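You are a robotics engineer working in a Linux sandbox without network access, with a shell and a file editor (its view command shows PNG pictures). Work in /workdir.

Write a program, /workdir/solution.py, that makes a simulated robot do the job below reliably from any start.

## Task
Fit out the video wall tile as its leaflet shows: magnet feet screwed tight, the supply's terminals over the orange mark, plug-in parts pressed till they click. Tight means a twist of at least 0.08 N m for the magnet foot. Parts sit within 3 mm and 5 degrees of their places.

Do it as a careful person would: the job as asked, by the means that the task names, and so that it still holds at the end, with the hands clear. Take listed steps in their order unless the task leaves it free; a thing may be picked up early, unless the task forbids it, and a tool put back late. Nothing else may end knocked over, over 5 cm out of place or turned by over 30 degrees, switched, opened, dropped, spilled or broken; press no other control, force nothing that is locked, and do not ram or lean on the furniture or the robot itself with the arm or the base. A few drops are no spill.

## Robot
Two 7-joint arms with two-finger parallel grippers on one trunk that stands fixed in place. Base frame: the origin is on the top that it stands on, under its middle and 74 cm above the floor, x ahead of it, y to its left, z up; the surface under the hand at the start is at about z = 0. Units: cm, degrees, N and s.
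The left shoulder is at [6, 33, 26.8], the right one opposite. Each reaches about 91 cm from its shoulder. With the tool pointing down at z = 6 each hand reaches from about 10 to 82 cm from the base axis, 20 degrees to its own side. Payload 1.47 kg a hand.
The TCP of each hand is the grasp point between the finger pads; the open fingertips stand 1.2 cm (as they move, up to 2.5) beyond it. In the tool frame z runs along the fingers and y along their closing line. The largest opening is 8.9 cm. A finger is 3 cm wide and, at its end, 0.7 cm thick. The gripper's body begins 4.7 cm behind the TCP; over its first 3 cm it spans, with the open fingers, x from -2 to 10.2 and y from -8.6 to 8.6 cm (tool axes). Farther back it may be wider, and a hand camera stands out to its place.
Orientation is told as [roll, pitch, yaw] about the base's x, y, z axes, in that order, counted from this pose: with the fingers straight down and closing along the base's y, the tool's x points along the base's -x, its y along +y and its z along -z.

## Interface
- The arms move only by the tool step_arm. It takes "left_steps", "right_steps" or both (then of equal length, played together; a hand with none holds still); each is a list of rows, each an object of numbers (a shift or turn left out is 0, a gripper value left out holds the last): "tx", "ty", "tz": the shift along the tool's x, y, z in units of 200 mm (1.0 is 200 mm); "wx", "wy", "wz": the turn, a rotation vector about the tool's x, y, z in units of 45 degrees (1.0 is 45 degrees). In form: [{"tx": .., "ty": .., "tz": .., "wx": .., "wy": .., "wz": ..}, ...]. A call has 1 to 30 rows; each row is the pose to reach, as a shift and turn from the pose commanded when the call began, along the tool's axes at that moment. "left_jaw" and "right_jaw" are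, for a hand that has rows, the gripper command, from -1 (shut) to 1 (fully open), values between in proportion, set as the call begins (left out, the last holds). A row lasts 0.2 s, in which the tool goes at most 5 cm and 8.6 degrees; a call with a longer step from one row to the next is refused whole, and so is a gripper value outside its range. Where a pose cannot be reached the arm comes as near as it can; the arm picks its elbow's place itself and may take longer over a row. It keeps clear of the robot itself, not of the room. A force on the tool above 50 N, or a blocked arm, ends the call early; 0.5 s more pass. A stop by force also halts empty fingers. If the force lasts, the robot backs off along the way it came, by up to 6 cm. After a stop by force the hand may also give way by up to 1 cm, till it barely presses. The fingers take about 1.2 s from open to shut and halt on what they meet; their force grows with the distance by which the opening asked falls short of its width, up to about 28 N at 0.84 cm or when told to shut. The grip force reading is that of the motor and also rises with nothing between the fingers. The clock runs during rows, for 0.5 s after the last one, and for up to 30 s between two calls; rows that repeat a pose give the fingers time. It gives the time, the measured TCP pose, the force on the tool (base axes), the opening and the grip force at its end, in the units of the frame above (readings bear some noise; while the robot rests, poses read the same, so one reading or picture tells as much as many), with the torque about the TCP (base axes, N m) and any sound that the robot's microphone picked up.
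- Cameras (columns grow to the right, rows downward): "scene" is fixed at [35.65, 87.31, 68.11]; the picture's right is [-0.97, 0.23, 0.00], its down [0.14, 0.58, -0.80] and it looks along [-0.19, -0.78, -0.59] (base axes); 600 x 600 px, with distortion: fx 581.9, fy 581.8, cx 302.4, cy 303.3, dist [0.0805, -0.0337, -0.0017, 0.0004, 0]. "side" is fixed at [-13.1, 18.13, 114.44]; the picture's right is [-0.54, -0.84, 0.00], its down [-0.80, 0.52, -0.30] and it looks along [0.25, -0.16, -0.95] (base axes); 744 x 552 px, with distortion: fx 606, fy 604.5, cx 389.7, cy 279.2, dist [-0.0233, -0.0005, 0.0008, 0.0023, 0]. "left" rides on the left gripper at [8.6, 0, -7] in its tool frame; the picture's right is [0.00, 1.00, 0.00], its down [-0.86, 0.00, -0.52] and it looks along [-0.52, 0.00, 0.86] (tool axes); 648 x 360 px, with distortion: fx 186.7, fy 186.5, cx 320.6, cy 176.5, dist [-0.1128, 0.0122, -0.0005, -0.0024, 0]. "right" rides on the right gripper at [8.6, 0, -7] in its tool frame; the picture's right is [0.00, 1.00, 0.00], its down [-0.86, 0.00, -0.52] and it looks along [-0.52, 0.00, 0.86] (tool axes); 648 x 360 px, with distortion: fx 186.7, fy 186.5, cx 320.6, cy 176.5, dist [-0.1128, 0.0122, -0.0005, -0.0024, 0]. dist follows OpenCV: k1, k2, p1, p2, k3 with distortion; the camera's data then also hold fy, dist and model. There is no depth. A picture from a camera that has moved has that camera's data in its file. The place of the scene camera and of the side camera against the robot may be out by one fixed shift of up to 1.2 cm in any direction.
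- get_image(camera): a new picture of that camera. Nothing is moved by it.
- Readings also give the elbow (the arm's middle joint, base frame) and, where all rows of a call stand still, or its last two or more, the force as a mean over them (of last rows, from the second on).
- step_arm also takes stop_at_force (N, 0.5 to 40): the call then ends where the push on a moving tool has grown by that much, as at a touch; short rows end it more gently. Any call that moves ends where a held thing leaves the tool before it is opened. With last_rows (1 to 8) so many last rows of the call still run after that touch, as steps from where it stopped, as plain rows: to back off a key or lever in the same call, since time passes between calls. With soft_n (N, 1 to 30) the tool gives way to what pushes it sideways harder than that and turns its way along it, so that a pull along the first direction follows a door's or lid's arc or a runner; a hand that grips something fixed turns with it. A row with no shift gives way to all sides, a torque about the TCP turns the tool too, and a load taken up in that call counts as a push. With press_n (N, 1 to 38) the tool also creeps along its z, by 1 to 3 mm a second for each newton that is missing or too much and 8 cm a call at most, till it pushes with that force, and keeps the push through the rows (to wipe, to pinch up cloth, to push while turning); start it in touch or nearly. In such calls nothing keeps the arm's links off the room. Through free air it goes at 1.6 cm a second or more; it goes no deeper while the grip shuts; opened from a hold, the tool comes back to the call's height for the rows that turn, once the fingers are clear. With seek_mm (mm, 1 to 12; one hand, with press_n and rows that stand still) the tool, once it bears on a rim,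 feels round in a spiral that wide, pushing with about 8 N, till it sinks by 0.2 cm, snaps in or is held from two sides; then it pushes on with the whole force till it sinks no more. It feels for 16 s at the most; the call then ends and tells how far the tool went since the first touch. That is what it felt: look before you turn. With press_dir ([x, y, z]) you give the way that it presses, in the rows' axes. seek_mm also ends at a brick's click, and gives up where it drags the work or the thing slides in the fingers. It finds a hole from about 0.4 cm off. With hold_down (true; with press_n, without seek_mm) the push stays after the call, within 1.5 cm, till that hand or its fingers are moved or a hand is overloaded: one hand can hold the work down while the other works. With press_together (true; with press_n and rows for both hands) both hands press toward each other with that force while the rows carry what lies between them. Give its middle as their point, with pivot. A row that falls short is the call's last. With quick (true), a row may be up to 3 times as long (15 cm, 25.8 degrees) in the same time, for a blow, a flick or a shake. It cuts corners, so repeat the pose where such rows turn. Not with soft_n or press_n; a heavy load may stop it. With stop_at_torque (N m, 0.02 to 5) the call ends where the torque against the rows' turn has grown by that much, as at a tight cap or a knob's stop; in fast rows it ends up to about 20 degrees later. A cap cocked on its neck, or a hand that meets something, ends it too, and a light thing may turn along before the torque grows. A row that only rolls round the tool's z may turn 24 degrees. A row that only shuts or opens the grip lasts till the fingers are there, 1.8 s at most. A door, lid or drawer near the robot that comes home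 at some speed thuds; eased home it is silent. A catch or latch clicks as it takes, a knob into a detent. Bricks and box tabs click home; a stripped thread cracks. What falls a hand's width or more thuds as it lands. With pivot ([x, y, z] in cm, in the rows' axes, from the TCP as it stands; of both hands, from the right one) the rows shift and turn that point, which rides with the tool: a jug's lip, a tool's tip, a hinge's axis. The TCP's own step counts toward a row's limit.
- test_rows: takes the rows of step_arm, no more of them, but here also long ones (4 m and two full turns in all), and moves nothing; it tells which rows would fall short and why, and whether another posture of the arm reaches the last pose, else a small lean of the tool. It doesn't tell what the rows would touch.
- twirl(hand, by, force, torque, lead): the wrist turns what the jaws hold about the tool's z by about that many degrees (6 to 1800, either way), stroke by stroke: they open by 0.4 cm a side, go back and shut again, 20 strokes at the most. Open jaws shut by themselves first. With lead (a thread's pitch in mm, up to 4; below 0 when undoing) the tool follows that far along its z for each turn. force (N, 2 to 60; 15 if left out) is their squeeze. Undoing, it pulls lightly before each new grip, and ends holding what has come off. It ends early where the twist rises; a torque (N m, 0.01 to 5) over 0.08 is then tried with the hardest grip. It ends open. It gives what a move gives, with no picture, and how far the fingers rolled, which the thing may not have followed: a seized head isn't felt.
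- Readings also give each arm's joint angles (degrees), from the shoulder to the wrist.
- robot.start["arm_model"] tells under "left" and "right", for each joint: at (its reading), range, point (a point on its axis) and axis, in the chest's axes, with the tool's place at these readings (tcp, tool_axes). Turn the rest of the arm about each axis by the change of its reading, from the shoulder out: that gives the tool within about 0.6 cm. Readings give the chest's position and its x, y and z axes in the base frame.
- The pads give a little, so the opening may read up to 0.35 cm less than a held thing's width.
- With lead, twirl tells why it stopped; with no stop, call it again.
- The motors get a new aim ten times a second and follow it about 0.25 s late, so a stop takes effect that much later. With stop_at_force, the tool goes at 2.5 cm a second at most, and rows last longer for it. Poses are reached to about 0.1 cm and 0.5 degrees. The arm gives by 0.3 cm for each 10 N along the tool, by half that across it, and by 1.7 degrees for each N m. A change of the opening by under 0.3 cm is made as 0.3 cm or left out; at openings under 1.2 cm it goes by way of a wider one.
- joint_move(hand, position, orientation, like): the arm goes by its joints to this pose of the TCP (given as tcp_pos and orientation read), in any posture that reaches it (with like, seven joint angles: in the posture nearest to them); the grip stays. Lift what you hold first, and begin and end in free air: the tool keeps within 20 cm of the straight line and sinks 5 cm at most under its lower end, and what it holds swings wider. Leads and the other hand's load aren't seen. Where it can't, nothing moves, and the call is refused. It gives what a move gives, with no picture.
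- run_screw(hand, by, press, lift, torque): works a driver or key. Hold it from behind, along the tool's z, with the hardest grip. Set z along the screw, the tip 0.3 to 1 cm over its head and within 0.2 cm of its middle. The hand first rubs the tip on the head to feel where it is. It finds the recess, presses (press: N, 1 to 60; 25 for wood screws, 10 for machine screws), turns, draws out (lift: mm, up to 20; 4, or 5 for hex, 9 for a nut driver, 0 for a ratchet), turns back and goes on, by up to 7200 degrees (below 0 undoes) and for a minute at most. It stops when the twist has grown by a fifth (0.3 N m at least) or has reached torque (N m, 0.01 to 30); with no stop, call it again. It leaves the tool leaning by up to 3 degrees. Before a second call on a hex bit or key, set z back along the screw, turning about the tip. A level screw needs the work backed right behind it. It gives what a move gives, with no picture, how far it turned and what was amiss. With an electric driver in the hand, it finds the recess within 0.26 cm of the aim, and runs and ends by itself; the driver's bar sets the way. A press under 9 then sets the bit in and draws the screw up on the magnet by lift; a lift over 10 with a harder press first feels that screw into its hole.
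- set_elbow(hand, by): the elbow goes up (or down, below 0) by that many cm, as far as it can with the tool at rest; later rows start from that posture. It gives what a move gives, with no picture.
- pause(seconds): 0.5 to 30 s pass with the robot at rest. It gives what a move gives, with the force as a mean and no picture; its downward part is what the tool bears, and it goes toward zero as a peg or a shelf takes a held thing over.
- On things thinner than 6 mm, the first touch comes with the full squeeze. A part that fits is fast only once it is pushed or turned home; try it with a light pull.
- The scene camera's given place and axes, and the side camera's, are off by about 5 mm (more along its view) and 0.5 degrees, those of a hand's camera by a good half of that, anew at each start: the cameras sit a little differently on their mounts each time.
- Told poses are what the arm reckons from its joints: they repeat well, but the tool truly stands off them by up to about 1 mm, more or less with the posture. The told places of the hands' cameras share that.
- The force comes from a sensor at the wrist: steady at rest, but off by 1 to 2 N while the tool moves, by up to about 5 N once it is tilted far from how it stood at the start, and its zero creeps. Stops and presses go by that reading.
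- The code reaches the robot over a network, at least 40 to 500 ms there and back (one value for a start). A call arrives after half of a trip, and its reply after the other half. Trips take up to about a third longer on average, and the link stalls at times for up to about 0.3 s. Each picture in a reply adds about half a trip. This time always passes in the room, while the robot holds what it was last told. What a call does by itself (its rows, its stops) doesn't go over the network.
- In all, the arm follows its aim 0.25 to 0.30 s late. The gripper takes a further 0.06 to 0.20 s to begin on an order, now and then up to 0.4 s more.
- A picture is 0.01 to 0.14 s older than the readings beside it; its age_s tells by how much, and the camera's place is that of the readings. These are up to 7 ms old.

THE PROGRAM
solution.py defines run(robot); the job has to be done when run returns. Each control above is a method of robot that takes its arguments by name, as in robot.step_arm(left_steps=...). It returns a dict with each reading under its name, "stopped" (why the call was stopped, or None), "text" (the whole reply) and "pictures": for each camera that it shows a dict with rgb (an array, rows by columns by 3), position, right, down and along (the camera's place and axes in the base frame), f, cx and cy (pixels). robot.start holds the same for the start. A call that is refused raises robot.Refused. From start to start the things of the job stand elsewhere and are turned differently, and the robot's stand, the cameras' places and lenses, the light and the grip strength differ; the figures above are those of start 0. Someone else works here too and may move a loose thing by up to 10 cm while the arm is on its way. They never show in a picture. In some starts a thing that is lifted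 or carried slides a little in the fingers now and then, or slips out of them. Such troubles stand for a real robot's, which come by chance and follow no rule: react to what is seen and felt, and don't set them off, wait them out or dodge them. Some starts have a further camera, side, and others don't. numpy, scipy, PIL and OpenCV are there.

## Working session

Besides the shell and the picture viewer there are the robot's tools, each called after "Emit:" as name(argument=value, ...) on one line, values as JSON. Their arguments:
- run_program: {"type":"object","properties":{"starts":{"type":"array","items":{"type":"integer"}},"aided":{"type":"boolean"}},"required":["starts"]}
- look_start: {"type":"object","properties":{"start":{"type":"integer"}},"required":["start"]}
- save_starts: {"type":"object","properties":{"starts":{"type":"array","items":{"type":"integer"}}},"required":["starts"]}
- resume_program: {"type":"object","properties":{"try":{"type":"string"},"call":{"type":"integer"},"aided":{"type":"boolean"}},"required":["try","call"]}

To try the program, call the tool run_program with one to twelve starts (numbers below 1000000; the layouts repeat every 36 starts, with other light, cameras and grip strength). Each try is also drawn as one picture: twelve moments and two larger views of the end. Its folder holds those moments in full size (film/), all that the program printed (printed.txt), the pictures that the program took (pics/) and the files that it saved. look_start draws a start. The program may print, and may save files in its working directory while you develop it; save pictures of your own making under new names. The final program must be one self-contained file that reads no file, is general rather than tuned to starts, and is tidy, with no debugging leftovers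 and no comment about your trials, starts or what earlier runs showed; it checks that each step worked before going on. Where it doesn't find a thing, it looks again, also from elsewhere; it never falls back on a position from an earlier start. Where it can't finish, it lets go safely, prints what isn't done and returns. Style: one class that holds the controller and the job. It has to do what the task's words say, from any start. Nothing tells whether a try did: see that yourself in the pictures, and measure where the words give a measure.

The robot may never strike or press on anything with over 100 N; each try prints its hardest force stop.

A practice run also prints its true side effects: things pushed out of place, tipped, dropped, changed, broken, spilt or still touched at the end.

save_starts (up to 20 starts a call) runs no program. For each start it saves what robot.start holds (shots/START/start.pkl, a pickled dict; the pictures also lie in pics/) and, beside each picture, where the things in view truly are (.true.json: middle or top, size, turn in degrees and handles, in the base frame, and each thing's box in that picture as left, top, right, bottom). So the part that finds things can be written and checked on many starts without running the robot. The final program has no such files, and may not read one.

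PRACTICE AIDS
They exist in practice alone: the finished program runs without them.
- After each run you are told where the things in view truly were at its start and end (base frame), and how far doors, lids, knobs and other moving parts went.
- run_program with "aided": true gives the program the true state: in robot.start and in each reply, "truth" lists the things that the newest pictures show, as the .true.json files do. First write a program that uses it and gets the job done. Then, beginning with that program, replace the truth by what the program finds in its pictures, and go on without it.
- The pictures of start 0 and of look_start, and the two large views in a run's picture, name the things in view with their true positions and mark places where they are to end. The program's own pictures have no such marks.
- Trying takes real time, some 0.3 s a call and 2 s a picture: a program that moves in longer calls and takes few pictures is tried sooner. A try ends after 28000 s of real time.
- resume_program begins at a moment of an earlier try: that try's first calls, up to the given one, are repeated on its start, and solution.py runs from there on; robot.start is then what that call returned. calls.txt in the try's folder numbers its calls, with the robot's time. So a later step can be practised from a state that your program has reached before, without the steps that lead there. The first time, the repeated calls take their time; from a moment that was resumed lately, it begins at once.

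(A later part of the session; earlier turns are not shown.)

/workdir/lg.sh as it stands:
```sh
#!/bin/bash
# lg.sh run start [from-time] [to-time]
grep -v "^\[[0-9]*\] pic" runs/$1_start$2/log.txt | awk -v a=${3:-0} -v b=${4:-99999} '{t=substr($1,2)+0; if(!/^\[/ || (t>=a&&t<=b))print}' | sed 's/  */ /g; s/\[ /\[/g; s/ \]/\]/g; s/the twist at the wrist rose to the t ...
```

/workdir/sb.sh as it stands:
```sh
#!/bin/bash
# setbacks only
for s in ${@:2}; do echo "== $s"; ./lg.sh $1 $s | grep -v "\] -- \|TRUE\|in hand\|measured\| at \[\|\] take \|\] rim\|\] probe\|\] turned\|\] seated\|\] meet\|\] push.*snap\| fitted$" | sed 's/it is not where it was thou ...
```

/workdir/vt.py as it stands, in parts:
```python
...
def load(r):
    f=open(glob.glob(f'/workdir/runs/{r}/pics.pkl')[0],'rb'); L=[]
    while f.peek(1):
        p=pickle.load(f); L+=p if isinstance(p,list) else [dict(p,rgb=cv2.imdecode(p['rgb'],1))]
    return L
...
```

Emit:
run_program(starts=[51,99,93,73,84,81,38,40,42,43,80,46], aided=true)

```text
start 51: the program ran to its end; ended at 1718 s after 459 calls; force stops 0; side effects: none; picture: runs/035_start51/film.png
truly, at the start (base frame, cm): power supply middle [57.3, -42.5, 1.5], turned -10.0 degrees; hub cover middle [11.0, -49.2, 1.5], turned -33.0 degrees; magnet foot middle [10.7, 2.7, 1.2], turned -38.0 degrees; magnet foot middle [32.5, 26.7, 1.2], turned -129.0 degrees; magnet foot middle [8.9, 10.7, 1.2], turned -163.0 degrees; magnet foot middle [22.0, 28.7, 1.2], turned 176.0 degrees; locating pin middle [33.4, 2.9, 0.7], turned -180.0 degrees; locating pin middle [44.3, 3.6, 0.7], turned 95.0 degrees; side lock middle [12.2, 19.8, 0.8], turned 71.0 degrees; side lock middle [38.7, 27.6, 0.8], turned -9.0 degrees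; power inlet middle [13.5, -22.7, 1.4], turned -80.0 degrees; power outlet middle [33.5, -47.2, 1.4], turned 137.0 degrees; carrying handle middle [42.1, 13.0, 2.6], turned -90.0 degrees; hub board middle [32.4, -33.6, 0.9], turned -39.0 degrees; receiving card middle [45.3, -57.8, 0.8], turned 29.0 degrees; tile leaflet middle [57.4, -14.0, 13.3], turned -90.0 degrees
truly, at the end (base frame, cm): power supply middle [57.3, -42.5, 1.5], turned -10.0 degrees; hub cover middle [11.0, -49.2, 1.5], turned -33.0 degrees; magnet foot middle [34.8, -6.5, -0.1], turned -14.0 degrees; magnet foot middle [21.4, -3.9, 4.0], turned 0.0 degrees; magnet foot middle [41.6, -24.1, 3.9], turned -167.0 degrees; magnet foot middle [41.6, -3.9, 4.0], turned -171.0 degrees; locating pin middle [33.4, 2.9, 0.7], turned -180.0 degrees; locating pin middle [44.3, 3.6, 0.7], turned 95.0 degrees; side lock middle [12.2, 19.8, 0.8], turned 71.0 degrees; side lock middle [38.7, 27.6, 0.8], turned -9.0 degrees; power inlet middle [13.5, -22.7, 1.4], turned -80.0 degrees; power outlet middle [33.5, -47.2, 1.4], turned 137.0 degrees; carrying handle middle [42.1, 13.0, 2.6], turned -90.0 degrees; hub board middle [32.4, -33.6, 0.9], turned -39.0 degrees; receiving card middle [45.3, -57.8, 0.8], turned 29.0 degrees; narrow led module middle [23.9, 50.0, 6.4], turned -90.0 degrees
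fitted 3 t 1717.9

start 99: the program ran to its end; ended at 2047 s after 681 calls; force stops 0; side effects: none; picture: runs/035_start99/film.png
truly, at the start (base frame, cm): power supply middle [11.2, -17.3, 1.5], turned -103.0 degrees; hub cover middle [38.4, -38.3, 1.5], turned 93.0 degrees; magnet foot middle [16.4, -5.5, 1.2], turned 20.0 degrees; magnet foot middle [23.1, 18.6, 1.2], turned 104.0 degrees; magnet foot middle [46.8, 17.4, 1.2], turned 169.0 degrees; magnet foot middle [6.7, 23.0, 1.2], turned 113.0 degrees; locating pin middle [25.6, 36.7, 0.6], turned 92.0 degrees; locating pin middle [16.4, 0.6, 0.7], turned 153.0 degrees; side lock middle [16.8, 13.9, 0.8], turned -79.0 degrees; side lock middle [16.9, 34.7, 0.8], turned -131.0 degrees; power inlet middle [46.5, -24.9, 1.4], turned 136.0 degrees; power outlet middle [21.4, -23.4, 1.4], turned -65.0 degrees; carrying handle middle [35.7, 23.9, 2.1], turned -89.0 degrees; hub board middle [34.9, -22.2, 0.9], turned -59.0 degrees; receiving card middle [54.8, -38.9, 0.8], turned 154.0 degrees; narrow led module middle [34.3, 65.0, 6.4], turned -90.0 degrees
truly, at the end (base frame, cm): power supply middle [11.2, -17.3, 1.5], turned -103.0 degrees; hub cover middle [38.4, -38.3, 1.5], turned 93.0 degrees; magnet foot middle [46.6, -9.1, 3.9], turned 66.0 degrees; magnet foot middle [46.5, 11.1, 3.9], turned 141.0 degrees; magnet foot middle [26.4, -9.1, 3.9], turned 157.0 degrees; magnet foot middle [26.4, 11.1, 3.9], turned 42.0 degrees; locating pin middle [25.6, 36.7, 0.6], turned 92.0 degrees; locating pin middle [16.4, 0.6, 0.7], turned 153.0 degrees; side lock middle [16.8, 13.9, 0.8], turned -79.0 degrees; side lock middle [16.9, 34.7, 0.8], turned -131.0 degrees;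 power inlet middle [46.5, -24.9, 1.4], turned 136.0 degrees; power outlet middle [21.4, -23.4, 1.4], turned -65.0 degrees; carrying handle middle [35.7, 23.9, 2.1], turned -89.0 degrees; hub board middle [37.9, 1.0, 3.4], turned -90.0 degrees; receiving card middle [31.5, -13.3, 1.2], turned 0.0 degrees; narrow led module middle [28.9, 65.0, 6.4], turned -90.0 degrees
solution.py:904: UserWarning: Gimbal lock detected. Setting third angle to zero since it is not possible to uniquely determine all angles.
  return self.hop(hand, first, halfway) and self.hop(hand, halfway, second, goal)
fitted 5 t 2047.3

start 93: the program ran to its end; ended at 1896 s after 606 calls; force stops 0; side effects: none; picture: runs/035_start93/film.png
truly, at the start (base frame, cm): power supply middle [15.9, -16.6, 1.5], turned 84.0 degrees; hub cover middle [52.5, -26.2, 1.5], turned -8.0 degrees; magnet foot middle [16.9, 16.2, 1.2], turned 91.0 degrees; magnet foot middle [19.8, 26.7, 1.2], turned -119.0 degrees; magnet foot middle [32.6, 39.1, 1.2], turned 176.0 degrees; magnet foot middle [42.9, 43.6, 1.2], turned 27.0 degrees; locating pin middle [12.7, 6.4, 0.7], turned 72.0 degrees; locating pin middle [35.3, 21.7, 0.7], turned -70.0 degrees; side lock middle [64.6, 27.7, 0.8], turned 27.0 degrees; side lock middle [40.9, 24.8, 1.6], turned -90.0 degrees; power inlet middle [40.3, -34.5, 1.4], turned -101.0 degrees; power outlet middle [48.6, -38.8, 1.4], turned -83.0 degrees; carrying handle middle [41.6, 18.3, 0.7], turned 169.0 degrees; hub board middle [35.9, -21.5, 0.9], turned -167.0 degrees; receiving card middle [16.4, -34.3, 0.8], turned 25.0 degrees; video wall tile middle [36.5, 1.0, 2.2], turned -90.0 degrees
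truly, at the end (base frame, cm): power supply middle [15.9, -16.6, 1.5], turned 84.0 degrees; hub cover middle [52.5, -26.2, 1.5], turned -8.0 degrees; magnet foot middle [46.6, -9.1, 3.9], turned 62.0 degrees; magnet foot middle [26.4, 11.1, 3.9], turned 68.0 degrees; magnet foot middle [46.6, 11.1, 3.9], turned -99.0 degrees; magnet foot middle [26.4, -9.1, 3.9], turned 129.0 degrees; locating pin middle [12.7, 6.4, 0.7], turned 72.0 degrees; locating pin middle [35.3, 21.7, 0.7], turned -70.0 degrees; side lock middle [64.6, 27.7, 0.8], turned 27.0 degrees; side lock middle [40.9, 24.8, 1.6], turned -90.0 degrees; power inlet middle [40.3, -34.5, 1.4], turned -101.0 degrees; power outlet middle [48.6, -38.8, 1.4], turned -83.0 degrees; carrying handle middle [41.6, 18.3, 0.7], turned 169.0 degrees; hub board middle [37.9, 1.0, 3.4], turned 90.0 degrees; receiving card middle [16.4, -34.3, 0.8], turned 25.0 degrees; narrow led module middle [28.9, 65.0, 6.4], turned -90.0 degrees
fitted 5 t 1896.0

start 73: the program ran to its end; ended at 2444 s after 1072 calls; force stops 0; side effects: none; picture: runs/035_start73/film.png
truly, at the start (base frame, cm): power supply middle [27.8, -46.0, 1.5], turned -37.0 degrees; hub cover middle [14.5, -61.7, 1.5], turned 131.0 degrees; magnet foot middle [7.3, -12.3, 1.2], turned -171.0 degrees; magnet foot middle [44.7, -7.3, 1.2], turned -31.0 degrees; magnet foot middle [0.0, -10.5, 1.2], turned -20.0 degrees; magnet foot middle [25.7, 16.9, 1.2], turned 65.0 degrees; locating pin middle [1.6, -22.2, 0.7], turned -111.0 degrees; locating pin middle [13.8, -26.7, 0.7], turned 45.0 degrees; side lock middle [33.1, 15.6, 0.8], turned -114.0 degrees; side lock middle [32.4, -6.8, 0.8], turned 11.0 degrees; power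 inlet middle [35.9, -55.3, 1.4], turned 96.0 degrees; power outlet middle [28.6, -55.3, 1.4], turned 115.0 degrees; carrying handle middle [57.4, 7.6, 0.7], turned 80.0 degrees; hub board middle [34.2, -66.2, 0.9], turned 123.0 degrees; receiving card middle [46.8, -64.9, 0.8], turned 31.0 degrees; lock holder middle [38.5, 3.0, 0.7], turned -90.0 degrees
truly, at the end (base frame, cm): power supply middle [26.2, -24.0, 3.9], turned -90.0 degrees; hub cover middle [32.8, -23.9, 3.9], turned 90.0 degrees; magnet foot middle [21.4, -13.8, 3.9], turned 114.0 degrees; magnet foot middle [21.3, -34.0, 3.9], turned 175.0 degrees; magnet foot middle [41.5, -34.1, 3.9], turned -41.0 degrees; magnet foot middle [41.6, -13.9, 3.9], turned -120.0 degrees; locating pin middle [42.0, -18.7, 4.1], turned 173.0 degrees; locating pin middle [42.0, -29.2, 4.1], turned 29.0 degrees; side lock middle [31.5, -13.8, 3.7], turned 90.0 degrees; side lock middle [31.4, -34.2, 3.7], turned 90.0 degrees; power inlet middle [21.3, -19.3, 4.0], turned 20.0 degrees; power outlet middle [21.3, -28.5, 4.0], turned 24.0 degrees; carrying handle middle [38.5, -24.0, 4.7], turned 90.0 degrees; hub board middle [32.9, -24.0, 3.4], turned 90.0 degrees; receiving card middle [32.8, -23.9, 4.0], turned 90.0 degrees; narrow led module middle [34.7, 40.0, 6.4], turned -90.0 degrees
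fitted 15 t 2443.9

start 84: the program ran to its end; ended at 1445 s after 480 calls; force stops 0; side effects: none; picture: runs/035_start84/film.png
truly, at the start (base frame, cm): power supply middle [12.5, -16.9, 1.5], turned -111.0 degrees; hub cover middle [45.1, -27.0, 1.5], turned -102.0 degrees; magnet foot middle [38.2, 42.1, 1.2], turned 168.0 degrees; magnet foot middle [21.4, 35.1, 1.0], turned -90.0 degrees; magnet foot middle [20.1, 12.1, 1.2], turned 179.0 degrees; magnet foot middle [19.4, 33.2, 1.2], turned 101.0 degrees; locating pin middle [19.1, 16.3, 0.7], turned 68.0 degrees; locating pin middle [20.2, 3.2, 0.7], turned -165.0 degrees; side lock middle [13.4, 17.5, 0.8], turned 61.0 degrees; side lock middle [35.4, 16.6, 0.8], turned 107.0 degrees; power inlet middle [61.7, -36.4, 1.4], turned -20.0 degrees; power outlet middle [36.3, -48.9, 1.4], turned 102.0 degrees; carrying handle middle [46.9, 30.9, 2.6], turned -84.0 degrees; hub board middle [27.4, -22.4, 0.9], turned -79.0 degrees; receiving card middle [56.9, -26.4, 0.8], turned 126.0 degrees; tile leaflet middle [62.1, 2.6, 13.3], turned -89.0 degrees
truly, at the end (base frame, cm): power supply middle [12.5, -16.9, 1.5], turned -111.0 degrees; hub cover middle [45.1, -27.0, 1.5], turned -102.0 degrees; magnet foot middle [26.4, -9.0, 3.9], turned 93.0 degrees; magnet foot middle [46.6, -9.1, 3.9], turned -111.0 degrees; magnet foot middle [26.4, 11.2, 3.9], turned -57.0 degrees; magnet foot middle [19.4, 33.2, 1.2], turned 101.0 degrees; locating pin middle [19.1, 16.3, 0.7], turned 68.0 degrees; locating pin middle [20.2, 3.2, 0.7], turned -165.0 degrees; side lock middle [13.4, 17.5, 0.8], turned 61.0 degrees; side lock middle [35.4, 16.6, 0.8], turned 107.0 degrees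; power inlet middle [61.7, -36.4, 1.4], turned -20.0 degrees; power outlet middle [36.3, -48.9, 1.4], turned 102.0 degrees; carrying handle middle [46.9, 30.9, 2.6], turned -84.0 degrees; hub board middle [27.4, -22.4, 0.9], turned -79.0 degrees; receiving card middle [56.9, -26.4, 0.8], turned 126.0 degrees; narrow led module middle [28.9, 65.0, 6.4], turned -90.0 degrees
fitted 3 t 1445.2

start 81: the program ran to its end; ended at 4125 s after 2213 calls; force stops 0; side effects: none; picture: runs/035_start81/film.png
truly, at the start (base frame, cm): power supply middle [6.1, -55.9, 1.5], turned 115.0 degrees; hub cover middle [39.7, -56.1, 1.5], turned -2.0 degrees; magnet foot middle [15.2, -40.3, 1.2], turned -130.0 degrees; magnet foot middle [12.0, -23.6, 1.2], turned 96.0 degrees; magnet foot middle [25.9, 2.1, 1.0], turned 3.0 degrees; magnet foot middle [32.3, 7.3, 1.2], turned 151.0 degrees; locating pin middle [27.4, -19.2, 0.7], turned 9.0 degrees; locating pin middle [11.5, -5.2, 0.7], turned 29.0 degrees; side lock middle [5.6, -16.3, 0.8], turned -141.0 degrees; side lock middle [22.3, 6.3, 0.8], turned -89.0 degrees; power inlet middle [39.7, -71.4, 1.4], turned 90.0 degrees; power outlet middle [57.1, -64.4, 1.4], turned -12.0 degrees; carrying handle middle [49.5, -9.3, 0.9], turned -63.0 degrees; hub board middle [18.0, -56.8, 0.9], turned -69.0 degrees; receiving card middle [23.1, -83.9, 0.8], turned 69.0 degrees; lock holder middle [38.5, -7.0, 0.7], turned -90.0 degrees
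truly, at the end (base frame, cm): power supply middle [26.2, -34.0, 3.9], turned -90.0 degrees; hub cover middle [32.9, -34.1, 3.9], turned 90.0 degrees; magnet foot middle [41.6, -44.1, 3.9], turned 93.0 degrees; magnet foot middle [21.4, -23.9, 3.9], turned -29.0 degrees; magnet foot middle [21.4, -44.1, 3.9], turned -44.0 degrees; magnet foot middle [41.6, -23.9, 3.9], turned -40.0 degrees; locating pin middle [42.1, -39.2, 4.1], turned 107.0 degrees; locating pin middle [42.1, -28.8, 4.1], turned 170.0 degrees; side lock middle [31.4, -44.2, 3.7], turned 90.0 degrees; side lock middle [31.5, -23.8, 3.7], turned -90.0 degrees; power inlet middle [21.3, -29.4, 4.0], turned 45.0 degrees; power outlet middle [21.3, -38.6, 4.0], turned 109.0 degrees; carrying handle middle [14.8, 2.9, 2.1], turned -135.0 degrees; hub board middle [32.9, -34.0, 3.4], turned -90.0 degrees; corner post middle [32.3, 67.0, 7.5], turned -90.0 degrees; post holder middle [35.5, 67.0, 1.4], turned -90.0 degrees
fitted 14 t 4124.7

start 38: the program ran to its end; ended at 1782 s after 640 calls; force stops 0; side effects: tile magnet on the floor; picture: runs/035_start38/film.png
truly, at the start (base frame, cm): power supply middle [41.0, -56.2, 1.5], turned -45.0 degrees; hub cover middle [27.4, -33.9, 1.5], turned -57.0 degrees; magnet foot middle [7.9, 21.7, 1.2], turned -114.0 degrees; magnet foot middle [57.7, 17.6, 1.2], turned -58.0 degrees; magnet foot middle [11.8, -1.0, 1.2], turned -176.0 degrees; magnet foot middle [16.5, 1.6, 1.2], turned 114.0 degrees; locating pin middle [20.0, 5.4, 0.7], turned -170.0 degrees; locating pin middle [33.0, 8.3, 0.7], turned -64.0 degrees; side lock middle [39.5, 31.7, 0.8], turned -99.0 degrees; side lock middle [18.9, 21.6, 0.8], turned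 -42.0 degrees; power inlet middle [59.9, -37.5, 1.4], turned -8.0 degrees; power outlet middle [51.9, -46.1, 1.4], turned -175.0 degrees; carrying handle middle [43.7, 23.3, 0.7], turned -2.0 degrees; hub board middle [13.7, -48.3, 0.9], turned 176.0 degrees; receiving card middle [44.2, -35.3, 0.8], turned 108.0 degrees; video wall tile middle [36.5, -9.0, 2.2], turned -90.0 degrees
truly, at the end (base frame, cm): power supply middle [41.0, -56.2, 1.5], turned -45.0 degrees; hub cover middle [27.4, -33.9, 1.5], turned -57.0 degrees; magnet foot middle [26.3, -19.1, 3.9], turned -105.0 degrees; magnet foot middle [46.5, -19.1, 3.9], turned -28.0 degrees; magnet foot middle [-122.2, -93.9, -73.0], turned -72.0 degrees; magnet foot middle [26.4, 1.1, 3.9], turned 39.0 degrees; locating pin middle [20.0, 5.4, 0.7], turned -170.0 degrees; locating pin middle [33.0, 8.3, 0.7], turned -64.0 degrees; side lock middle [39.5, 31.7, 0.8], turned -99.0 degrees; side lock middle [18.9, 21.6, 0.8], turned -42.0 degrees; power inlet middle [59.9, -37.5, 1.4], turned -8.0 degrees; power outlet middle [51.9, -46.1, 1.4], turned -175.0 degrees; carrying handle middle [43.7, 23.3, 0.7], turned -2.0 degrees; hub board middle [13.7, -48.3, 0.9], turned 176.0 degrees; receiving card middle [44.2, -35.3, 0.8], turned 108.0 degrees; narrow led module middle [28.9, 55.0, 6.4], turned -90.0 degrees
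solution.py:904: UserWarning: Gimbal lock detected. Setting third angle to zero since it is not possible to uniquely determine all angles.
  return self.hop(hand, first, halfway) and self.hop(hand, halfway, second, goal)
fitted 3 t 1781.9

start 40: the program ran to its end; ended at 2741 s after 966 calls; force stops 0; side effects: none; picture: runs/035_start40/film.png
truly, at the start (base frame, cm): power supply middle [26.2, -33.6, 1.5], turned -89.0 degrees; hub cover middle [35.6, -34.0, 1.5], turned -76.0 degrees; magnet foot middle [31.4, 7.9, 1.2], turned 159.0 degrees; magnet foot middle [3.2, 9.0, 1.2], turned 174.0 degrees; magnet foot middle [10.5, -13.6, 1.2], turned -19.0 degrees; magnet foot middle [26.4, 31.7, 1.2], turned 58.0 degrees; locating pin middle [13.0, 11.6, 0.7], turned -108.0 degrees; locating pin middle [15.8, 6.9, 0.7], turned 38.0 degrees; side lock middle [41.3, 9.2, 0.8], turned 71.0 degrees; side lock middle [31.7, 28.3, 0.8], turned -2.0 degrees; power inlet middle [7.8, -21.3, 1.4], turned 69.0 degrees; power outlet middle [5.1, -15.9, 1.4], turned -10.0 degrees; carrying handle middle [40.6, 31.5, 0.7], turned 23.0 degrees; hub board middle [13.8, -48.7, 0.9], turned 105.0 degrees; receiving card middle [33.5, -53.2, 0.8], turned -86.0 degrees; tile leaflet middle [56.7, -10.4, 13.3], turned -89.0 degrees
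truly, at the end (base frame, cm): power supply middle [26.2, -9.0, 3.9], turned -90.0 degrees; hub cover middle [32.9, -9.1, 3.9], turned 90.0 degrees; magnet foot middle [41.5, -19.2, 3.9], turned 106.0 degrees; magnet foot middle [21.3, 1.0, 3.9], turned -29.0 degrees; magnet foot middle [21.3, -19.2, 3.9], turned -11.0 degrees; magnet foot middle [41.5, 1.0, 3.9], turned 52.0 degrees; locating pin middle [13.0, 11.6, 0.7], turned -108.0 degrees; locating pin middle [15.8, 6.9, 0.7], turned 38.0 degrees; side lock middle [41.3, 9.2, 0.8], turned 71.0 degrees; side lock middle [31.7, 28.3, 0.8], turned -2.0 degrees; power inlet middle [7.8, -21.3, 1.4], turned 69.0 degrees; power outlet middle [10.0, -10.0, 1.4], turned -42.0 degrees; carrying handle middle [40.6, 31.5, 0.7], turned 23.0 degrees; receiving card middle [32.8, -9.0, 4.0], turned 90.0 degrees; narrow led module middle [23.9, 55.0, 6.4], turned -90.0 degrees; narrow led module middle [29.3, 55.0, 6.4], turned -90.0 degrees
solution.py:904: UserWarning: Gimbal lock detected. Setting third angle to zero since it is not possible to uniquely determine all angles.
  return self.hop(hand, first, halfway) and self.hop(hand, halfway, second, goal)
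fitted 8 t 2740.6

start 42: the program ran to its end; ended at 3600 s after 1622 calls; force stops 1, the hardest at 50 N; side effects: none; picture: runs/035_start42/film.png
truly, at the start (base frame, cm): power supply middle [16.5, -56.8, 1.5], turned -159.0 degrees; hub cover middle [42.7, -53.1, 1.5], turned -84.0 degrees; magnet foot middle [7.0, -12.3, 1.2], turned -96.0 degrees; magnet foot middle [9.3, -21.5, 1.2], turned 51.0 degrees; magnet foot middle [19.0, -1.1, 1.2], turned -106.0 degrees; magnet foot middle [41.1, 14.7, 1.2], turned 147.0 degrees; locating pin middle [40.6, -11.7, 0.7], turned -45.0 degrees; locating pin middle [40.8, 8.2, 0.7], turned -69.0 degrees; side lock middle [40.9, 1.2, 1.6], turned -90.0 degrees; side lock middle [36.2, 10.9, 0.8], turned 13.0 degrees; power inlet middle [59.1, -59.5, 1.4], turned 112.0 degrees; power outlet middle [34.4, -61.4, 1.4], turned -119.0 degrees; carrying handle middle [58.1, 2.7, 0.7], turned -137.0 degrees; hub board middle [32.2, -52.2, 0.9], turned -85.0 degrees; receiving card middle [49.6, -65.6, 0.8], turned -127.0 degrees; lock holder middle [43.5, -2.0, 0.7], turned -90.0 degrees
truly, at the end (base frame, cm): power supply middle [31.2, -29.0, 3.9], turned -90.0 degrees; hub cover middle [37.8, -29.0, 3.9], turned 90.0 degrees; magnet foot middle [46.5, -18.9, 3.9], turned -145.0 degrees; magnet foot middle [26.3, -18.9, 3.9], turned -139.0 degrees; magnet foot middle [26.3, -39.1, 3.9], turned -32.0 degrees; magnet foot middle [46.5, -39.1, 3.9], turned 132.0 degrees; locating pin middle [47.0, -34.2, 4.1], turned 11.0 degrees; locating pin middle [47.0, -23.8, 4.1], turned 7.0 degrees; side lock middle [36.4, -18.8, 3.7], turned -90.0 degrees; side lock middle [36.4, -39.2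, 3.7], turned -90.0 degrees; power inlet middle [26.2, -24.4, 4.0], turned 58.0 degrees; power outlet middle [26.2, -33.6, 4.0], turned 91.0 degrees; carrying handle middle [43.4, -29.0, 4.7], turned 90.0 degrees; hub board middle [37.8, -29.0, 3.4], turned 90.0 degrees; receiving card middle [37.8, -29.1, 4.1], turned -90.0 degrees; corner post middle [37.3, 72.0, 7.5], turned -90.0 degrees
fitted 15 t 3599.8

start 43: the program ran to its end; ended at 2648 s after 1045 calls; force stops 0; side effects: none; picture: runs/035_start43/film.png
truly, at the start (base frame, cm): power supply middle [27.8, -34.4, 1.5], turned 111.0 degrees; hub cover middle [16.5, -21.6, 1.5], turned -71.0 degrees; magnet foot middle [31.7, 33.2, 1.2], turned -144.0 degrees; magnet foot middle [54.2, 20.8, 1.2], turned -85.0 degrees; magnet foot middle [13.8, 1.0, 1.2], turned 174.0 degrees; magnet foot middle [40.1, 7.0, 1.2], turned 53.0 degrees; locating pin middle [15.1, -3.3, 0.7], turned -164.0 degrees; locating pin middle [46.0, 8.1, 0.7], turned 99.0 degrees; side lock middle [17.1, 9.0, 0.8], turned 150.0 degrees; side lock middle [58.9, 24.8, 0.8], turned -94.0 degrees; power inlet middle [38.3, -52.7, 1.4], turned -107.0 degrees; power outlet middle [32.4, -50.9, 1.4], turned -154.0 degrees; carrying handle middle [45.0, 32.7, 0.7], turned -162.0 degrees; hub board middle [22.2, -56.7, 0.9], turned 12.0 degrees; receiving card middle [36.5, -30.4, 0.8], turned -80.0 degrees; tile leaflet middle [62.4, -9.0, 13.3], turned -90.0 degrees
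truly, at the end (base frame, cm): power supply middle [31.2, -8.9, 3.9], turned -90.0 degrees; hub cover middle [37.9, -8.9, 3.9], turned -90.0 degrees; magnet foot middle [46.5, -19.1, 3.9], turned 166.0 degrees; magnet foot middle [26.3, -19.0, 3.9], turned 138.0 degrees; magnet foot middle [46.6, 1.1, 3.9], turned -57.0 degrees; magnet foot middle [26.4, 1.2, 3.9], turned 76.0 degrees; locating pin middle [15.1, -3.3, 0.7], turned -164.0 degrees; locating pin middle [46.0, 8.1, 0.7], turned 99.0 degrees; side lock middle [36.4, -19.2, 3.7], turned 90.0 degrees; side lock middle [36.5, 1.2, 3.7], turned -90.0 degrees; power inlet middle [26.2, -4.3, 4.0], turned 42.0 degrees; power outlet middle [26.2, -13.5, 4.0], turned 159.0 degrees; carrying handle middle [45.0, 32.7, 0.7], turned -162.0 degrees; hub board middle [37.8, -9.0, 3.4], turned -90.0 degrees; receiving card middle [37.8, -9.0, 4.1], turned -91.0 degrees; narrow led module middle [28.9, 55.0, 6.4], turned -90.0 degrees
fitted 12 t 2647.8

start 80: the program ran to its end; ended at 1900 s after 559 calls; force stops 0; side effects: none; picture: runs/035_start80/film.png
truly, at the start (base frame, cm): power supply middle [28.3, -62.1, 1.5], turned -17.0 degrees; hub cover middle [36.2, -40.4, 1.5], turned -88.0 degrees; magnet foot middle [16.4, -12.0, 1.2], turned -12.0 degrees; magnet foot middle [57.8, 8.4, 1.2], turned 137.0 degrees; magnet foot middle [37.5, 3.1, 1.2], turned -24.0 degrees; magnet foot middle [27.4, 1.8, 1.2], turned 77.0 degrees; locating pin middle [25.6, 26.3, 0.7], turned 119.0 degrees; locating pin middle [19.6, 2.5, 0.7], turned -65.0 degrees; side lock middle [15.8, 20.9, 0.8], turned -109.0 degrees; side lock middle [47.1, 2.9, 0.8], turned -174.0 degrees; power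 inlet middle [18.7, -45.3, 1.4], turned 93.0 degrees; power outlet middle [30.1, -34.9, 1.4], turned 4.0 degrees; carrying handle middle [42.7, 27.2, 0.7], turned -3.0 degrees; hub board middle [46.4, -37.0, 0.9], turned 71.0 degrees; receiving card middle [44.3, -54.8, 0.8], turned -40.0 degrees; lock holder middle [43.5, 13.0, 0.7], turned -90.0 degrees
truly, at the end (base frame, cm): power supply middle [28.3, -62.1, 1.5], turned -17.0 degrees; hub cover middle [36.2, -40.4, 1.5], turned -88.0 degrees; magnet foot middle [26.4, -24.1, 3.9], turned -5.0 degrees; magnet foot middle [46.6, -3.9, 3.9], turned -146.0 degrees; magnet foot middle [46.6, -24.1, 3.9], turned -22.0 degrees; magnet foot middle [32.9, 2.5, 1.2], turned 105.0 degrees; locating pin middle [25.6, 26.3, 0.7], turned 119.0 degrees; locating pin middle [19.6, 2.5, 0.7], turned -65.0 degrees; side lock middle [15.8, 20.9, 0.8], turned -109.0 degrees; side lock middle [47.1, 2.9, 0.8], turned -174.0 degrees; power inlet middle [18.7, -45.3, 1.4], turned 93.0 degrees; power outlet middle [30.1, -34.9, 1.4], turned 4.0 degrees; carrying handle middle [42.7, 27.2, 0.7], turned -3.0 degrees; hub board middle [46.4, -37.0, 0.9], turned 71.0 degrees; receiving card middle [44.3, -54.8, 0.8], turned -40.0 degrees; narrow led module middle [28.9, 50.0, 6.4], turned -90.0 degrees
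fitted 3 t 1899.7

start 46: the program ran to its end; ended at 1676 s after 482 calls; force stops 0; side effects: none; picture: runs/035_start46/film.png
truly, at the start (base frame, cm): power supply middle [19.5, -15.5, 1.5], turned 19.0 degrees; hub cover middle [39.5, -12.5, 1.5], turned -160.0 degrees; magnet foot middle [16.8, 43.7, 1.2], turned -115.0 degrees; magnet foot middle [42.8, 28.4, 1.2], turned -28.0 degrees; magnet foot middle [48.9, 49.6, 1.2], turned 140.0 degrees; magnet foot middle [13.4, 18.2, 1.2], turned 53.0 degrees; locating pin middle [16.6, -2.0, 0.7], turned -109.0 degrees; locating pin middle [22.3, 55.4, 0.7], turned 131.0 degrees; side lock middle [17.5, 26.6, 0.8], turned 65.0 degrees; side lock middle [63.5, 35.7, 0.8], turned 173.0 degrees; power inlet middle [58.8, -16.9, 1.4], turned 65.0 degrees; power outlet middle [24.8, -41.0, 1.4], turned 85.0 degrees; carrying handle middle [49.4, 41.2, 0.7], turned -88.0 degrees; hub board middle [59.5, -31.9, 0.9], turned -175.0 degrees; receiving card middle [43.6, -25.5, 0.8], turned -14.0 degrees; tile leaflet middle [62.8, 9.3, 13.3], turned -90.0 degrees
truly, at the end (base frame, cm): power supply middle [19.5, -15.5, 1.5], turned 19.0 degrees; hub cover middle [39.5, -12.5, 1.5], turned -160.0 degrees; magnet foot middle [46.6, 21.1, 3.9], turned -3.0 degrees; magnet foot middle [28.3, 25.8, 1.0], turned 79.0 degrees; magnet foot middle [46.6, 0.9, 3.9], turned 29.0 degrees; locating pin middle [16.6, -2.0, 0.7], turned -109.0 degrees; locating pin middle [22.3, 55.4, 0.7], turned 131.0 degrees; side lock middle [17.5, 26.6, 0.8], turned 65.0 degrees; side lock middle [63.5, 35.7, 0.8], turned 173.0 degrees; power inlet middle [58.8, -16.9, 1.4], turned 65.0 degrees; power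 outlet middle [24.8, -41.0, 1.4], turned 85.0 degrees; carrying handle middle [49.4, 41.2, 0.7], turned -88.0 degrees; hub board middle [59.5, -31.9, 0.9], turned -175.0 degrees; receiving card middle [43.6, -25.5, 0.8], turned -14.0 degrees; narrow led module middle [28.9, 75.0, 6.4], turned -90.0 degrees; narrow led module middle [34.3, 75.0, 6.4], turned -90.0 degrees
fitted 3 t 1675.8
```

```bash
cd /workdir; CAP=800 ./sb.sh 035 51 99 93 84 38 80 46
```

```text
== 51
 | [523] foot: notthere x2 | [1000] foot: noview x2 | [1011] foot: notthere x2 | [1090] foot: the table had to be searched again | [1143] foot: notthere x4 | [1296] foot: noview
[1364] foot: the table had to be searched again | [1417] foot: notthere | [1417] foot: noview
[1487] > step_arm r right_jaw=-1.0 tcp [21.27 -23.46 6.3] F [1.1 -0.2 -1.2] mean [0.2, 6.14, 1.86] M [-0.04 0.23 -0.09] w 0.0 | st | [1487] width 0.0 | [1491] foot: nohold
[1517] foot: notthere x2 | [1596] foot: the table had to be searched again | [1669] foot: notthere x2 | [1702] gave up on the foot
[1718] not fitted: foot (1), hub board (1), card (1), hub cover (1), supply (1), power inlet (1), power outlet (1), side lock (2),

== 99
 | [531] foot: nodown | [1027] hub board: the table had to be searched again
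[1166] LOST in joint_move [array([41.33, -6.12, 13.16]), array([23.08, 62.48, 38.77])] stopped (right hand): the held thing left t | [1166] card: SLIP
[1289] LOST in joint_move [array([34.59, -20.21, 13.49]), array([22.99, 62.43, 38.79])] stopped (right hand): the held thing left  | [1289] card: SLIP
[1336] card: the receiving card cannot be moved aside | [1390] card: notthere | [1444] card: the receiving card cannot be moved aside | [1490] card: the table had to be searched again
[1532] card: notthere x2 | [1545] card: noview x3 | [1582] card: the table had to be searched again | [1656] card: notthere | [1710] card: the receiving card cannot be moved aside x2
[1816] card: notthere x2 | [1904] card: the table had 
== 93
 | [104] foot: it is no longer where it was | [1115] card: nodown x5 | [1294] card: the table had to be searched again | [1355] card: nodown x5
[1528] card: the table had to be searched again | [1588] card: nodown x5 | [1812] card: the table had to be searched again | [1886] card: nodown | [1886] card: noview
[1886] gave up on the card | [1896] not fitted: card (1), hub cover (1), supply (1), power inlet (1), power outlet (1), side lock (2), pin (2), handle (1)

== 84
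 | [623] foot: there is no free way for the arm x6 | [978] foot: the table had to be searched again | [1019] foot: the fingers had no room to take it | [1060] foot: notthere
[1090] foot: the fingers had no room to take it x2 | [1132] foot: notthere | [1190] foot: the table had to be searched again | [1232] foot: the fingers had no room to take it
[1259] foot: notthere x3 | [1312] foot: noview | [1357] foot: the table had to be searched again | [1400] foot: the fingers had no room to take it | [1426] foot: notthere
[1426] gave up on the foot | [1445] not fitted: foot (1), hub board (1), card (1), hub cover (1), supply (1), power inlet (1), power outlet (1), side lock (2),

== 38
 | [116] LOST in joint_move [array([23.07, -62.38, 38.78]), array([51.51, 14.24, 12.13])] stopped (left hand): the held thing left th | [116] foot: SLIP | [139] width 1.68 | [142] foot: nohold
[174] LOST in joint_move [array([23.06, -62.41, 38.78]), array([13.41, -4.01, 9.82])] stopped (left hand): the held thing left the | [174] foot: SLIP
[295] > twirl r by=1500 force=15 torque=0.12 lead=0.7 tcp [26.36 1.07 6.87] F [0. -0.8 0.] mean [0.03, -0.74, 0.03] M [0.11 0. -0.
[781] LOST in joint_move [array([-32.72, -49.37, 38.82]), array([16.51, -11.33, 10.68])] stopped (left hand): the held thing left  | [781] foot: SLIP | [868] foot: it does not meet its socket
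[1162] foot: notthere x5 | [1284] foot: the table had to be searched again | [1367] foot: the magnet foot cannot be moved aside x2 | [
== 80
 | [283] top left -0.01 | [345] top left -0.08 | [389] foot: nohold | [720] foot: notthere | [978] foot: the magnet foot cannot be moved aside | [1035] foot: notthere
[1090] foot: the magnet foot cannot be moved aside x3 | [1250] foot: the table had to be searched again | [1324] foot: the magnet foot cannot be moved aside | [1356] foot: notthere x2
[1436] foot: the magnet foot cannot be moved aside x2 | [1558] foot: the table had to be searched again | [1611] foot: notthere x2 | [1639] foot: noview | [1671] foot: notthere x2
[1743] foot: the table had to be searched again | [1814] foot: the magnet foot cannot be moved aside x2 | [1878] gave up on the foot
[1900] not fitted: foot (1), hub board (1), card (1), hub cover (1), supply (1), power inlet (1), power outlet (1), side lock (2),

== 46
 | [804] foot: notthere x3 | [840] foot: noview | [938] top right -0.42 | [940] foot: it is not in its seat | [992] foot: the table had to be searched again | [1042] foot: notthere x4
[1166] foot: noview | [1218] foot: the table had to be searched again | [1305] foot: notthere | [1371] foot: the magnet foot cannot be moved aside | [1405] foot: notthere x3
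[1590] foot: the table had to be searched again | [1656] foot: notthere | [1656] foot: noview | [1656] gave up on the foot
[1676] not fitted: foot (1), hub board (1), card (1), hub cover (1), supply (1), power inlet (1), power outlet (1), side lock (2),
```

```bash
cd /workdir && export OMP_NUM_THREADS=1 OPENBLAS_NUM_THREADS=1; cat > tr.py <<'E'
"""tr.py run start name t0 t1 : true track of things (changes only)"""
import sys,pickle,glob,numpy as np
r,s,n=sys.argv[1:4]; t0,t1=(map(float,sys.argv[4:6]) if len(sys.argv)>4 else (0,1e9))
f=open(f'/workdir/runs/{r}_start{s}/pics.pkl','rb'); seen=[]; i=-1
while f.peek(1):
    p=pickle.load(f); i+=1; t=p['rd']['time']
    if t>t1: break
    new=[x for x in p['truth'] or [] if n in x['name'] and not any(np.linalg.norm(np.subtract(x['centre'],c))<.3 for c in seen)]
    seen+=[x['centre'] for x in new]
    if new and t>=t0: print(f"#{i}@{t:.0f}",p['tag'][:4],*[f"{x['centre']}t{x['tilt']}".replace(', ',',') for x in new],end='; ')
print()
E
python3 tr.py 035 51 "magnet foot"; ./lg.sh 035 51 0 530 | grep -v "TRUE\|in hand\|\] at \|rim" | cut -c1-110
```

```text
#0@10 find [10.7,2.7,1.2]t0 [32.5,26.7,1.2]t0 [8.9,10.7,1.2]t0 [22.0,28.7,1.2]t0; #13@146 sigh [21.4,-4.1,7.4]t0; #14@333 exam [21.5,-4.0,3.9]t0; #17@404 exam [58.5,19.6,0.9]t42; #21@508 exam [36.8,1.5,-1.5]t0; #22@515 exam [36.3,1.7,-1.5]t1; #23@523 exam [35.8,1.4,-1.2]t5; #24@546 exam [33.2,-2.5,-0.2]t53 [21.4,-4.0,4.3]t1; #25@552 exam [31.7,-8.5,0.1]t85; #26@562 take [31.5,-8.0,0.1]t86; #27@590 sigh [32.3,-6.1,0.1]t88 [41.7,-24.2,7.4]t2; #28@772 exam [34.8,-6.3,0.0]t91 [41.6,-24.1,3.9]t1; #31@812 sigh [41.8,-4.1,7.3]t0; #32@985 exam [41.5,-4.0,4.1]t1; 
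[70] -- foot
[111] measured 0 [32.4 26.68 1.12] [1.73 1.72 1.06] 0.0
[121] take right fit 1.96 3.46 [0.03 0.] 0.84 0.0
[160] probe [0. 0.] [-0. 0.04] 0.3 0.3
[320] turned 2254.0 tight 
[324] foot fitted
[324] -- foot
[339] measured 0 [10.67 2.58 1.12] [1.76 1.76 0.98] 0.0
[362] take right move 1.96 3.46 [0.12 0.] 0.65 2.07
[395] -- foot
[411] measured 0 [58.49 19.6 0.9] [1.18 1.18 1.17] TILTED 38.81
[420] measured 0 [58.46 19.55 0.93] [1.1 1.09 1.09] TILTED 37.71
[463] take left move 1.96 3.46 [0.18 0.] 0.62 1.26
[501] -- foot
[515] measured 1 [43.28 -0.93 2.84] [0.82 0.77 0.76] 90.0
[523] measured 1 [44.3 -0.6 0.98] [0.71 0.71 0.7] 90.0
[523] foot: it is not where it was thought to be
[523] -- foot
```

```bash
cd /workdir && export OMP_NUM_THREADS=1 OPENBLAS_NUM_THREADS=1; for s in 38 80 46; do echo == $s; python3 tr.py 035 $s "magnet foot" | cut -c1-900; done; F='TRUE\|in hand\|\] at \|\] -- \|refused'; ./lg.sh 035 38 760 1170 | grep -v "$F" | cut -c1-100;  ./lg.sh 035 80 0 730 | grep -v "$F" | cut -c1-100
```

```text
== 38
#0@7 find [7.9,21.7,1.2]t0 [57.7,17.6,1.2]t0 [11.8,-1.0,1.2]t0 [16.5,1.6,1.2]t0; #13@122 exam [51.1,14.6,1.0]t90; #19@180 exam [12.2,-2.5,-1.4]t1; #20@188 exam [11.9,-3.3,-1.5]t0; #21@203 take [9.7,-4.4,-1.5]t0; #22@223 sigh [6.6,-5.3,-1.5]t1 [26.4,1.2,7.4]t2; #23@397 exam [-122.2,-93.9,-73.0]t90 [26.4,1.0,3.9]t0; #26@442 exam [14.4,-8.1,1.0]t90; #29@489 hand [38.0,7.1,9.9]t45; #31@511 sigh [46.6,-19.0,7.3]t3; #32@688 exam [46.5,-19.1,3.9]t0; #35@738 exam [14.0,-8.0,1.2]t0; #38@786 exam [15.2,-12.5,1.0]t90; #42@840 hand [45.0,14.7,10.0]t120; #44@862 sigh [26.3,-19.1,8.1]t174; #49@954 hand [46.0,-1.2,15.0]t90; #51@975 sigh [26.3,-19.0,7.1]t1; #52@1147 exam [26.3,-19.1,3.9]t0; 
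== 80
#0@8 find [16.4,-12.0,1.2]t0 [57.8,8.4,1.2]t0 [37.5,3.1,1.2]t0 [27.4,1.8,1.2]t0; #13@146 sigh [26.2,-24.1,7.5]t1; #14@353 exam [26.4,-24.0,3.9]t0; #17@395 exam [32.9,2.5,1.2]t180; #20@462 exam [16.0,-3.9,1.2]t0; #23@504 sigh [46.6,-3.9,7.4]t1; #24@707 exam [46.6,-3.9,3.9]t0; #30@777 sigh [46.6,-24.2,7.3]t0; #31@944 exam [46.6,-24.1,3.9]t0; 
== 46
#0@8 find [16.8,43.7,1.2]t0 [42.8,28.4,1.2]t0 [48.9,49.6,1.2]t0 [13.4,18.2,1.2]t0; #17@169 sigh [26.3,0.9,7.3]t1; #18@348 exam [26.4,0.9,3.9]t0; #21@387 sigh [46.5,0.7,7.4]t0; #22@567 exam [46.6,0.9,3.9]t0; #25@613 sigh [46.5,20.9,7.4]t1; #26@791 exam [46.6,21.1,3.9]t0; #37@892 sigh [26.4,21.1,7.3]t1; #38@949 surv [28.3,25.8,1.0]t90; 
[764] take left fit 1.96 3.46 [0.08 0.] 0.71 0.07
[781] LOST in joint_move [array([-32.72, -49.37, 38.82]), array([16.51, -11.33, 10.68])] stopped (le
[781] foot: it slipped out of the fingers
[791] measured 1 [15.23 -12.58 0.98] [1.27 1.18 1.1] 90.0
[797] measured 1 [14.69 -12.92 0.98] [1.12 1.07 1.04] 90.0
[808] take left give 1.96 3.46 [0.09 0.27] 0.63 0.0
[842] meet [0.08 0.58] 0.59 [-0.02 0.07 -0.03] 2.67 [46.79 16.94 10.45]
[868] rim -0.6
[868] foot: it does not meet its socket
[900] measured 2 [14.06 -7.98 1.15] [1.24 1.1 1.1] 180.0
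[906] measured 2 [14.09 -7.99 1.15] [1.15 0.98 0.96] 180.0
[924] take left give 0.4 1.9 [0.08 0.] 0.55 0.0
[956] meet [0.14 0.71] 0.74 [-0.06 0.07 0.1] 7.08 [46. 1.96 14.99]
[980] rim 0.16
[984] probe [0. 0.] [0.03 -0.01] 0.15 0.15
[1139] turned 2157.0 tight 
[1141] foot fitted
[1154] measured 1 [33.31 -21.53 2.24] [0.93 0.92 0.92] 90.0
[1162] measured 1 [32.69 -22.27 2.35] [0.74 0.74 0.74] TILTED 94.11
[1162] foot: it is not where it was thought to be
[100] measured 0 [16.46 -12.02 1.15] [1.67 1.38 0.83] 0.0
[123] take left fit 1.96 3.46 [0.04 0.] 0.77 0.0
[152] rim 0.06
[157] probe [0. 0.] [-0.05 0.03] 0.24 0.24
[269] turned 1690.0 the grip shut on nothing 
[283] top left -0.01
[332] turned 453.0 tight 
[345] top left -0.08
[347] foot fitted
[359] measured 0 [27.45 1.82 1.15] [1.65 1.35 1.] 0.0
[382] take right fit 1.96 2.32 [0.09 0.] 0.75 2.91
[389] foot: the fingers did not get hold of it
[404] measured 0 [57.77 8.44 1.15] [1.6 0.95 0.9] 0.0
[426] take left move 1.96 3.46 [0.13 0.] 0.78 3.04
[469] measured 0 [15.94 -3.91 1.15] [1.73 1.43 0.99] 0.0
[481] take left fit 1.96 3.46 [0.09 0.] 0.74 0.21
[510] rim -0.01
[515] probe [0. 0.] [-0.03 -0.01] 0.28 0.28
[698] turned 2147.0 tight 
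[701] foot fitted
[713] measured 2 [32.89 2.47 1.15] [1.11 1.1 1.1] 180.0
[720] measured 2 [32.91 2.46 1.15] [0.98 0.97 0.95] 180.0
[720] foot: it is not where it was thought to be
```

```bash
cd /workdir && export OMP_NUM_THREADS=1 OPENBLAS_NUM_THREADS=1; F='in hand\|\] -- '; ./lg.sh 035 46 785 1110 | grep -v "$F" | cut -c1-140; echo; ./lg.sh 035 93 1080 1160 | grep -v "$F" | cut -c1-140; echo;  ./lg.sh 035 84 590 680 | grep -v "$F" | cut -c1-140 | head -20
```

```text
[785] foot fitted
[797] measured 1 [23.2 -2.02 0.98] [0.98 0.97 0.95] 90.0
[804] measured 1 [23.16 -2.01 0.98] [0.96 0.94 0.93] 90.0
[804] foot: it is not where it was thought to be
[818] measured 1 [24.82 -1.86 3.71] [0.9 0.89 0.89] 90.0
[825] measured 1 [23.71 -2.45 0.88] [0.93 0.93 0.92] 90.0
[825] foot: it is not where it was thought to be
[840] measured 1 [32.53 -1.86 0.98] [0.57 0.52 0.51] 90.0
[840] foot: it is not where it was thought to be
[840] foot: no camera gets a view of it
[854] measured 0 [42.86 28.43 1.14] [1.72 1.72 1.03] 0.0
[868] take right fit 1.96 3.46 [0.17 0.] 0.85 0.95
[892] TRUE right [0.06 -0.06 0.03] tilt 1 0.1
[898] rim 0.07
[904] probe [0. 0.] [0.01 0.05] 0.27 0.27
[924] turned 110.0 the grip shut on nothing 
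[924] at [-0.12 -0.09 0.62]
[938] top right -0.42
[940] foot: it is not in its seat
[992] foot: the table had to be searched again
[1033] measured 1 [23.78 -2.37 0.98] [0.8 0.77 0.77] 90.0
[1042] measured 1 [23.77 -1.73 0.92] [0.83 0.83 0.79] 90.0
[1042] foot: it is not where it was thought to be
[1063] measured 1 [28.37 25.81 0.98] [1.23 1.21 1.09] 90.0
[1072] measured 1 [28.39 25.87 0.98] [1.16 1.16 1.02] 90.0
[1095] measured 1 [23.18 23.8 0.98] [0.79 0.78 0.77] 90.0
[1104] measured 1 [23.86 23.84 0.77] [0.78 0.75 0.74] 90.0
[1104] foot: it is not where it was thought to be

[1081] hub board fitted
[1096] measured 0 [16.32 -34.34 0.76] [1.67 1.37 0.63] 0.0
[1115] receiving card: the arm cannot come down there
[1127] measured 0 [16.33 -34.32 0.74] [1.66 1.66 0.82] 0.0
[1146] receiving card: the arm cannot come down there
[1157] measured 0 [16.35 -34.35 0.77] [1.68 1.67 0.95] 0.0

[592] turned 2134.0 tight 
[592] at [-0.07 -0.18 0.03]
[595] foot fitted
[613] measured 0 [19.36 33.18 1.11] [1.73 1.73 1.07] 0.0
[617] refused right [19.36 33.18 9.6] [78.6 49.26 -0. 66.08 -0. 64.65 123.61] 133.91
[620] refused right [19.36 33.18 9.6] [78.6 49.26 -0. 66.08 -0. 64.65 123.61] 66.95
[621] refused right [19.36 33.18 9.6] [78.6 49.26 -0. 66.08 -0. 64.65 123.61] 33.48
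[623] refused right [19.36 33.18 9.6] [78.6 49.26 -0. 66.08 -0. 64.65 123.61] 16.74
[623] no travel right True [78.6 49.26 -0. 66.08 -0. 64.65 123.61]
[623] foot: there is no free way for the arm
[646] measured 0 [38.25 42.04 1.15] [1.69 1.69 0.83] 0.0
[654] take left fit 1.96 3.46 [0.08 0.] 0.84 0.36
[678] TRUE left [0.01 -0.09 -0.01] tilt 0 0.0
```

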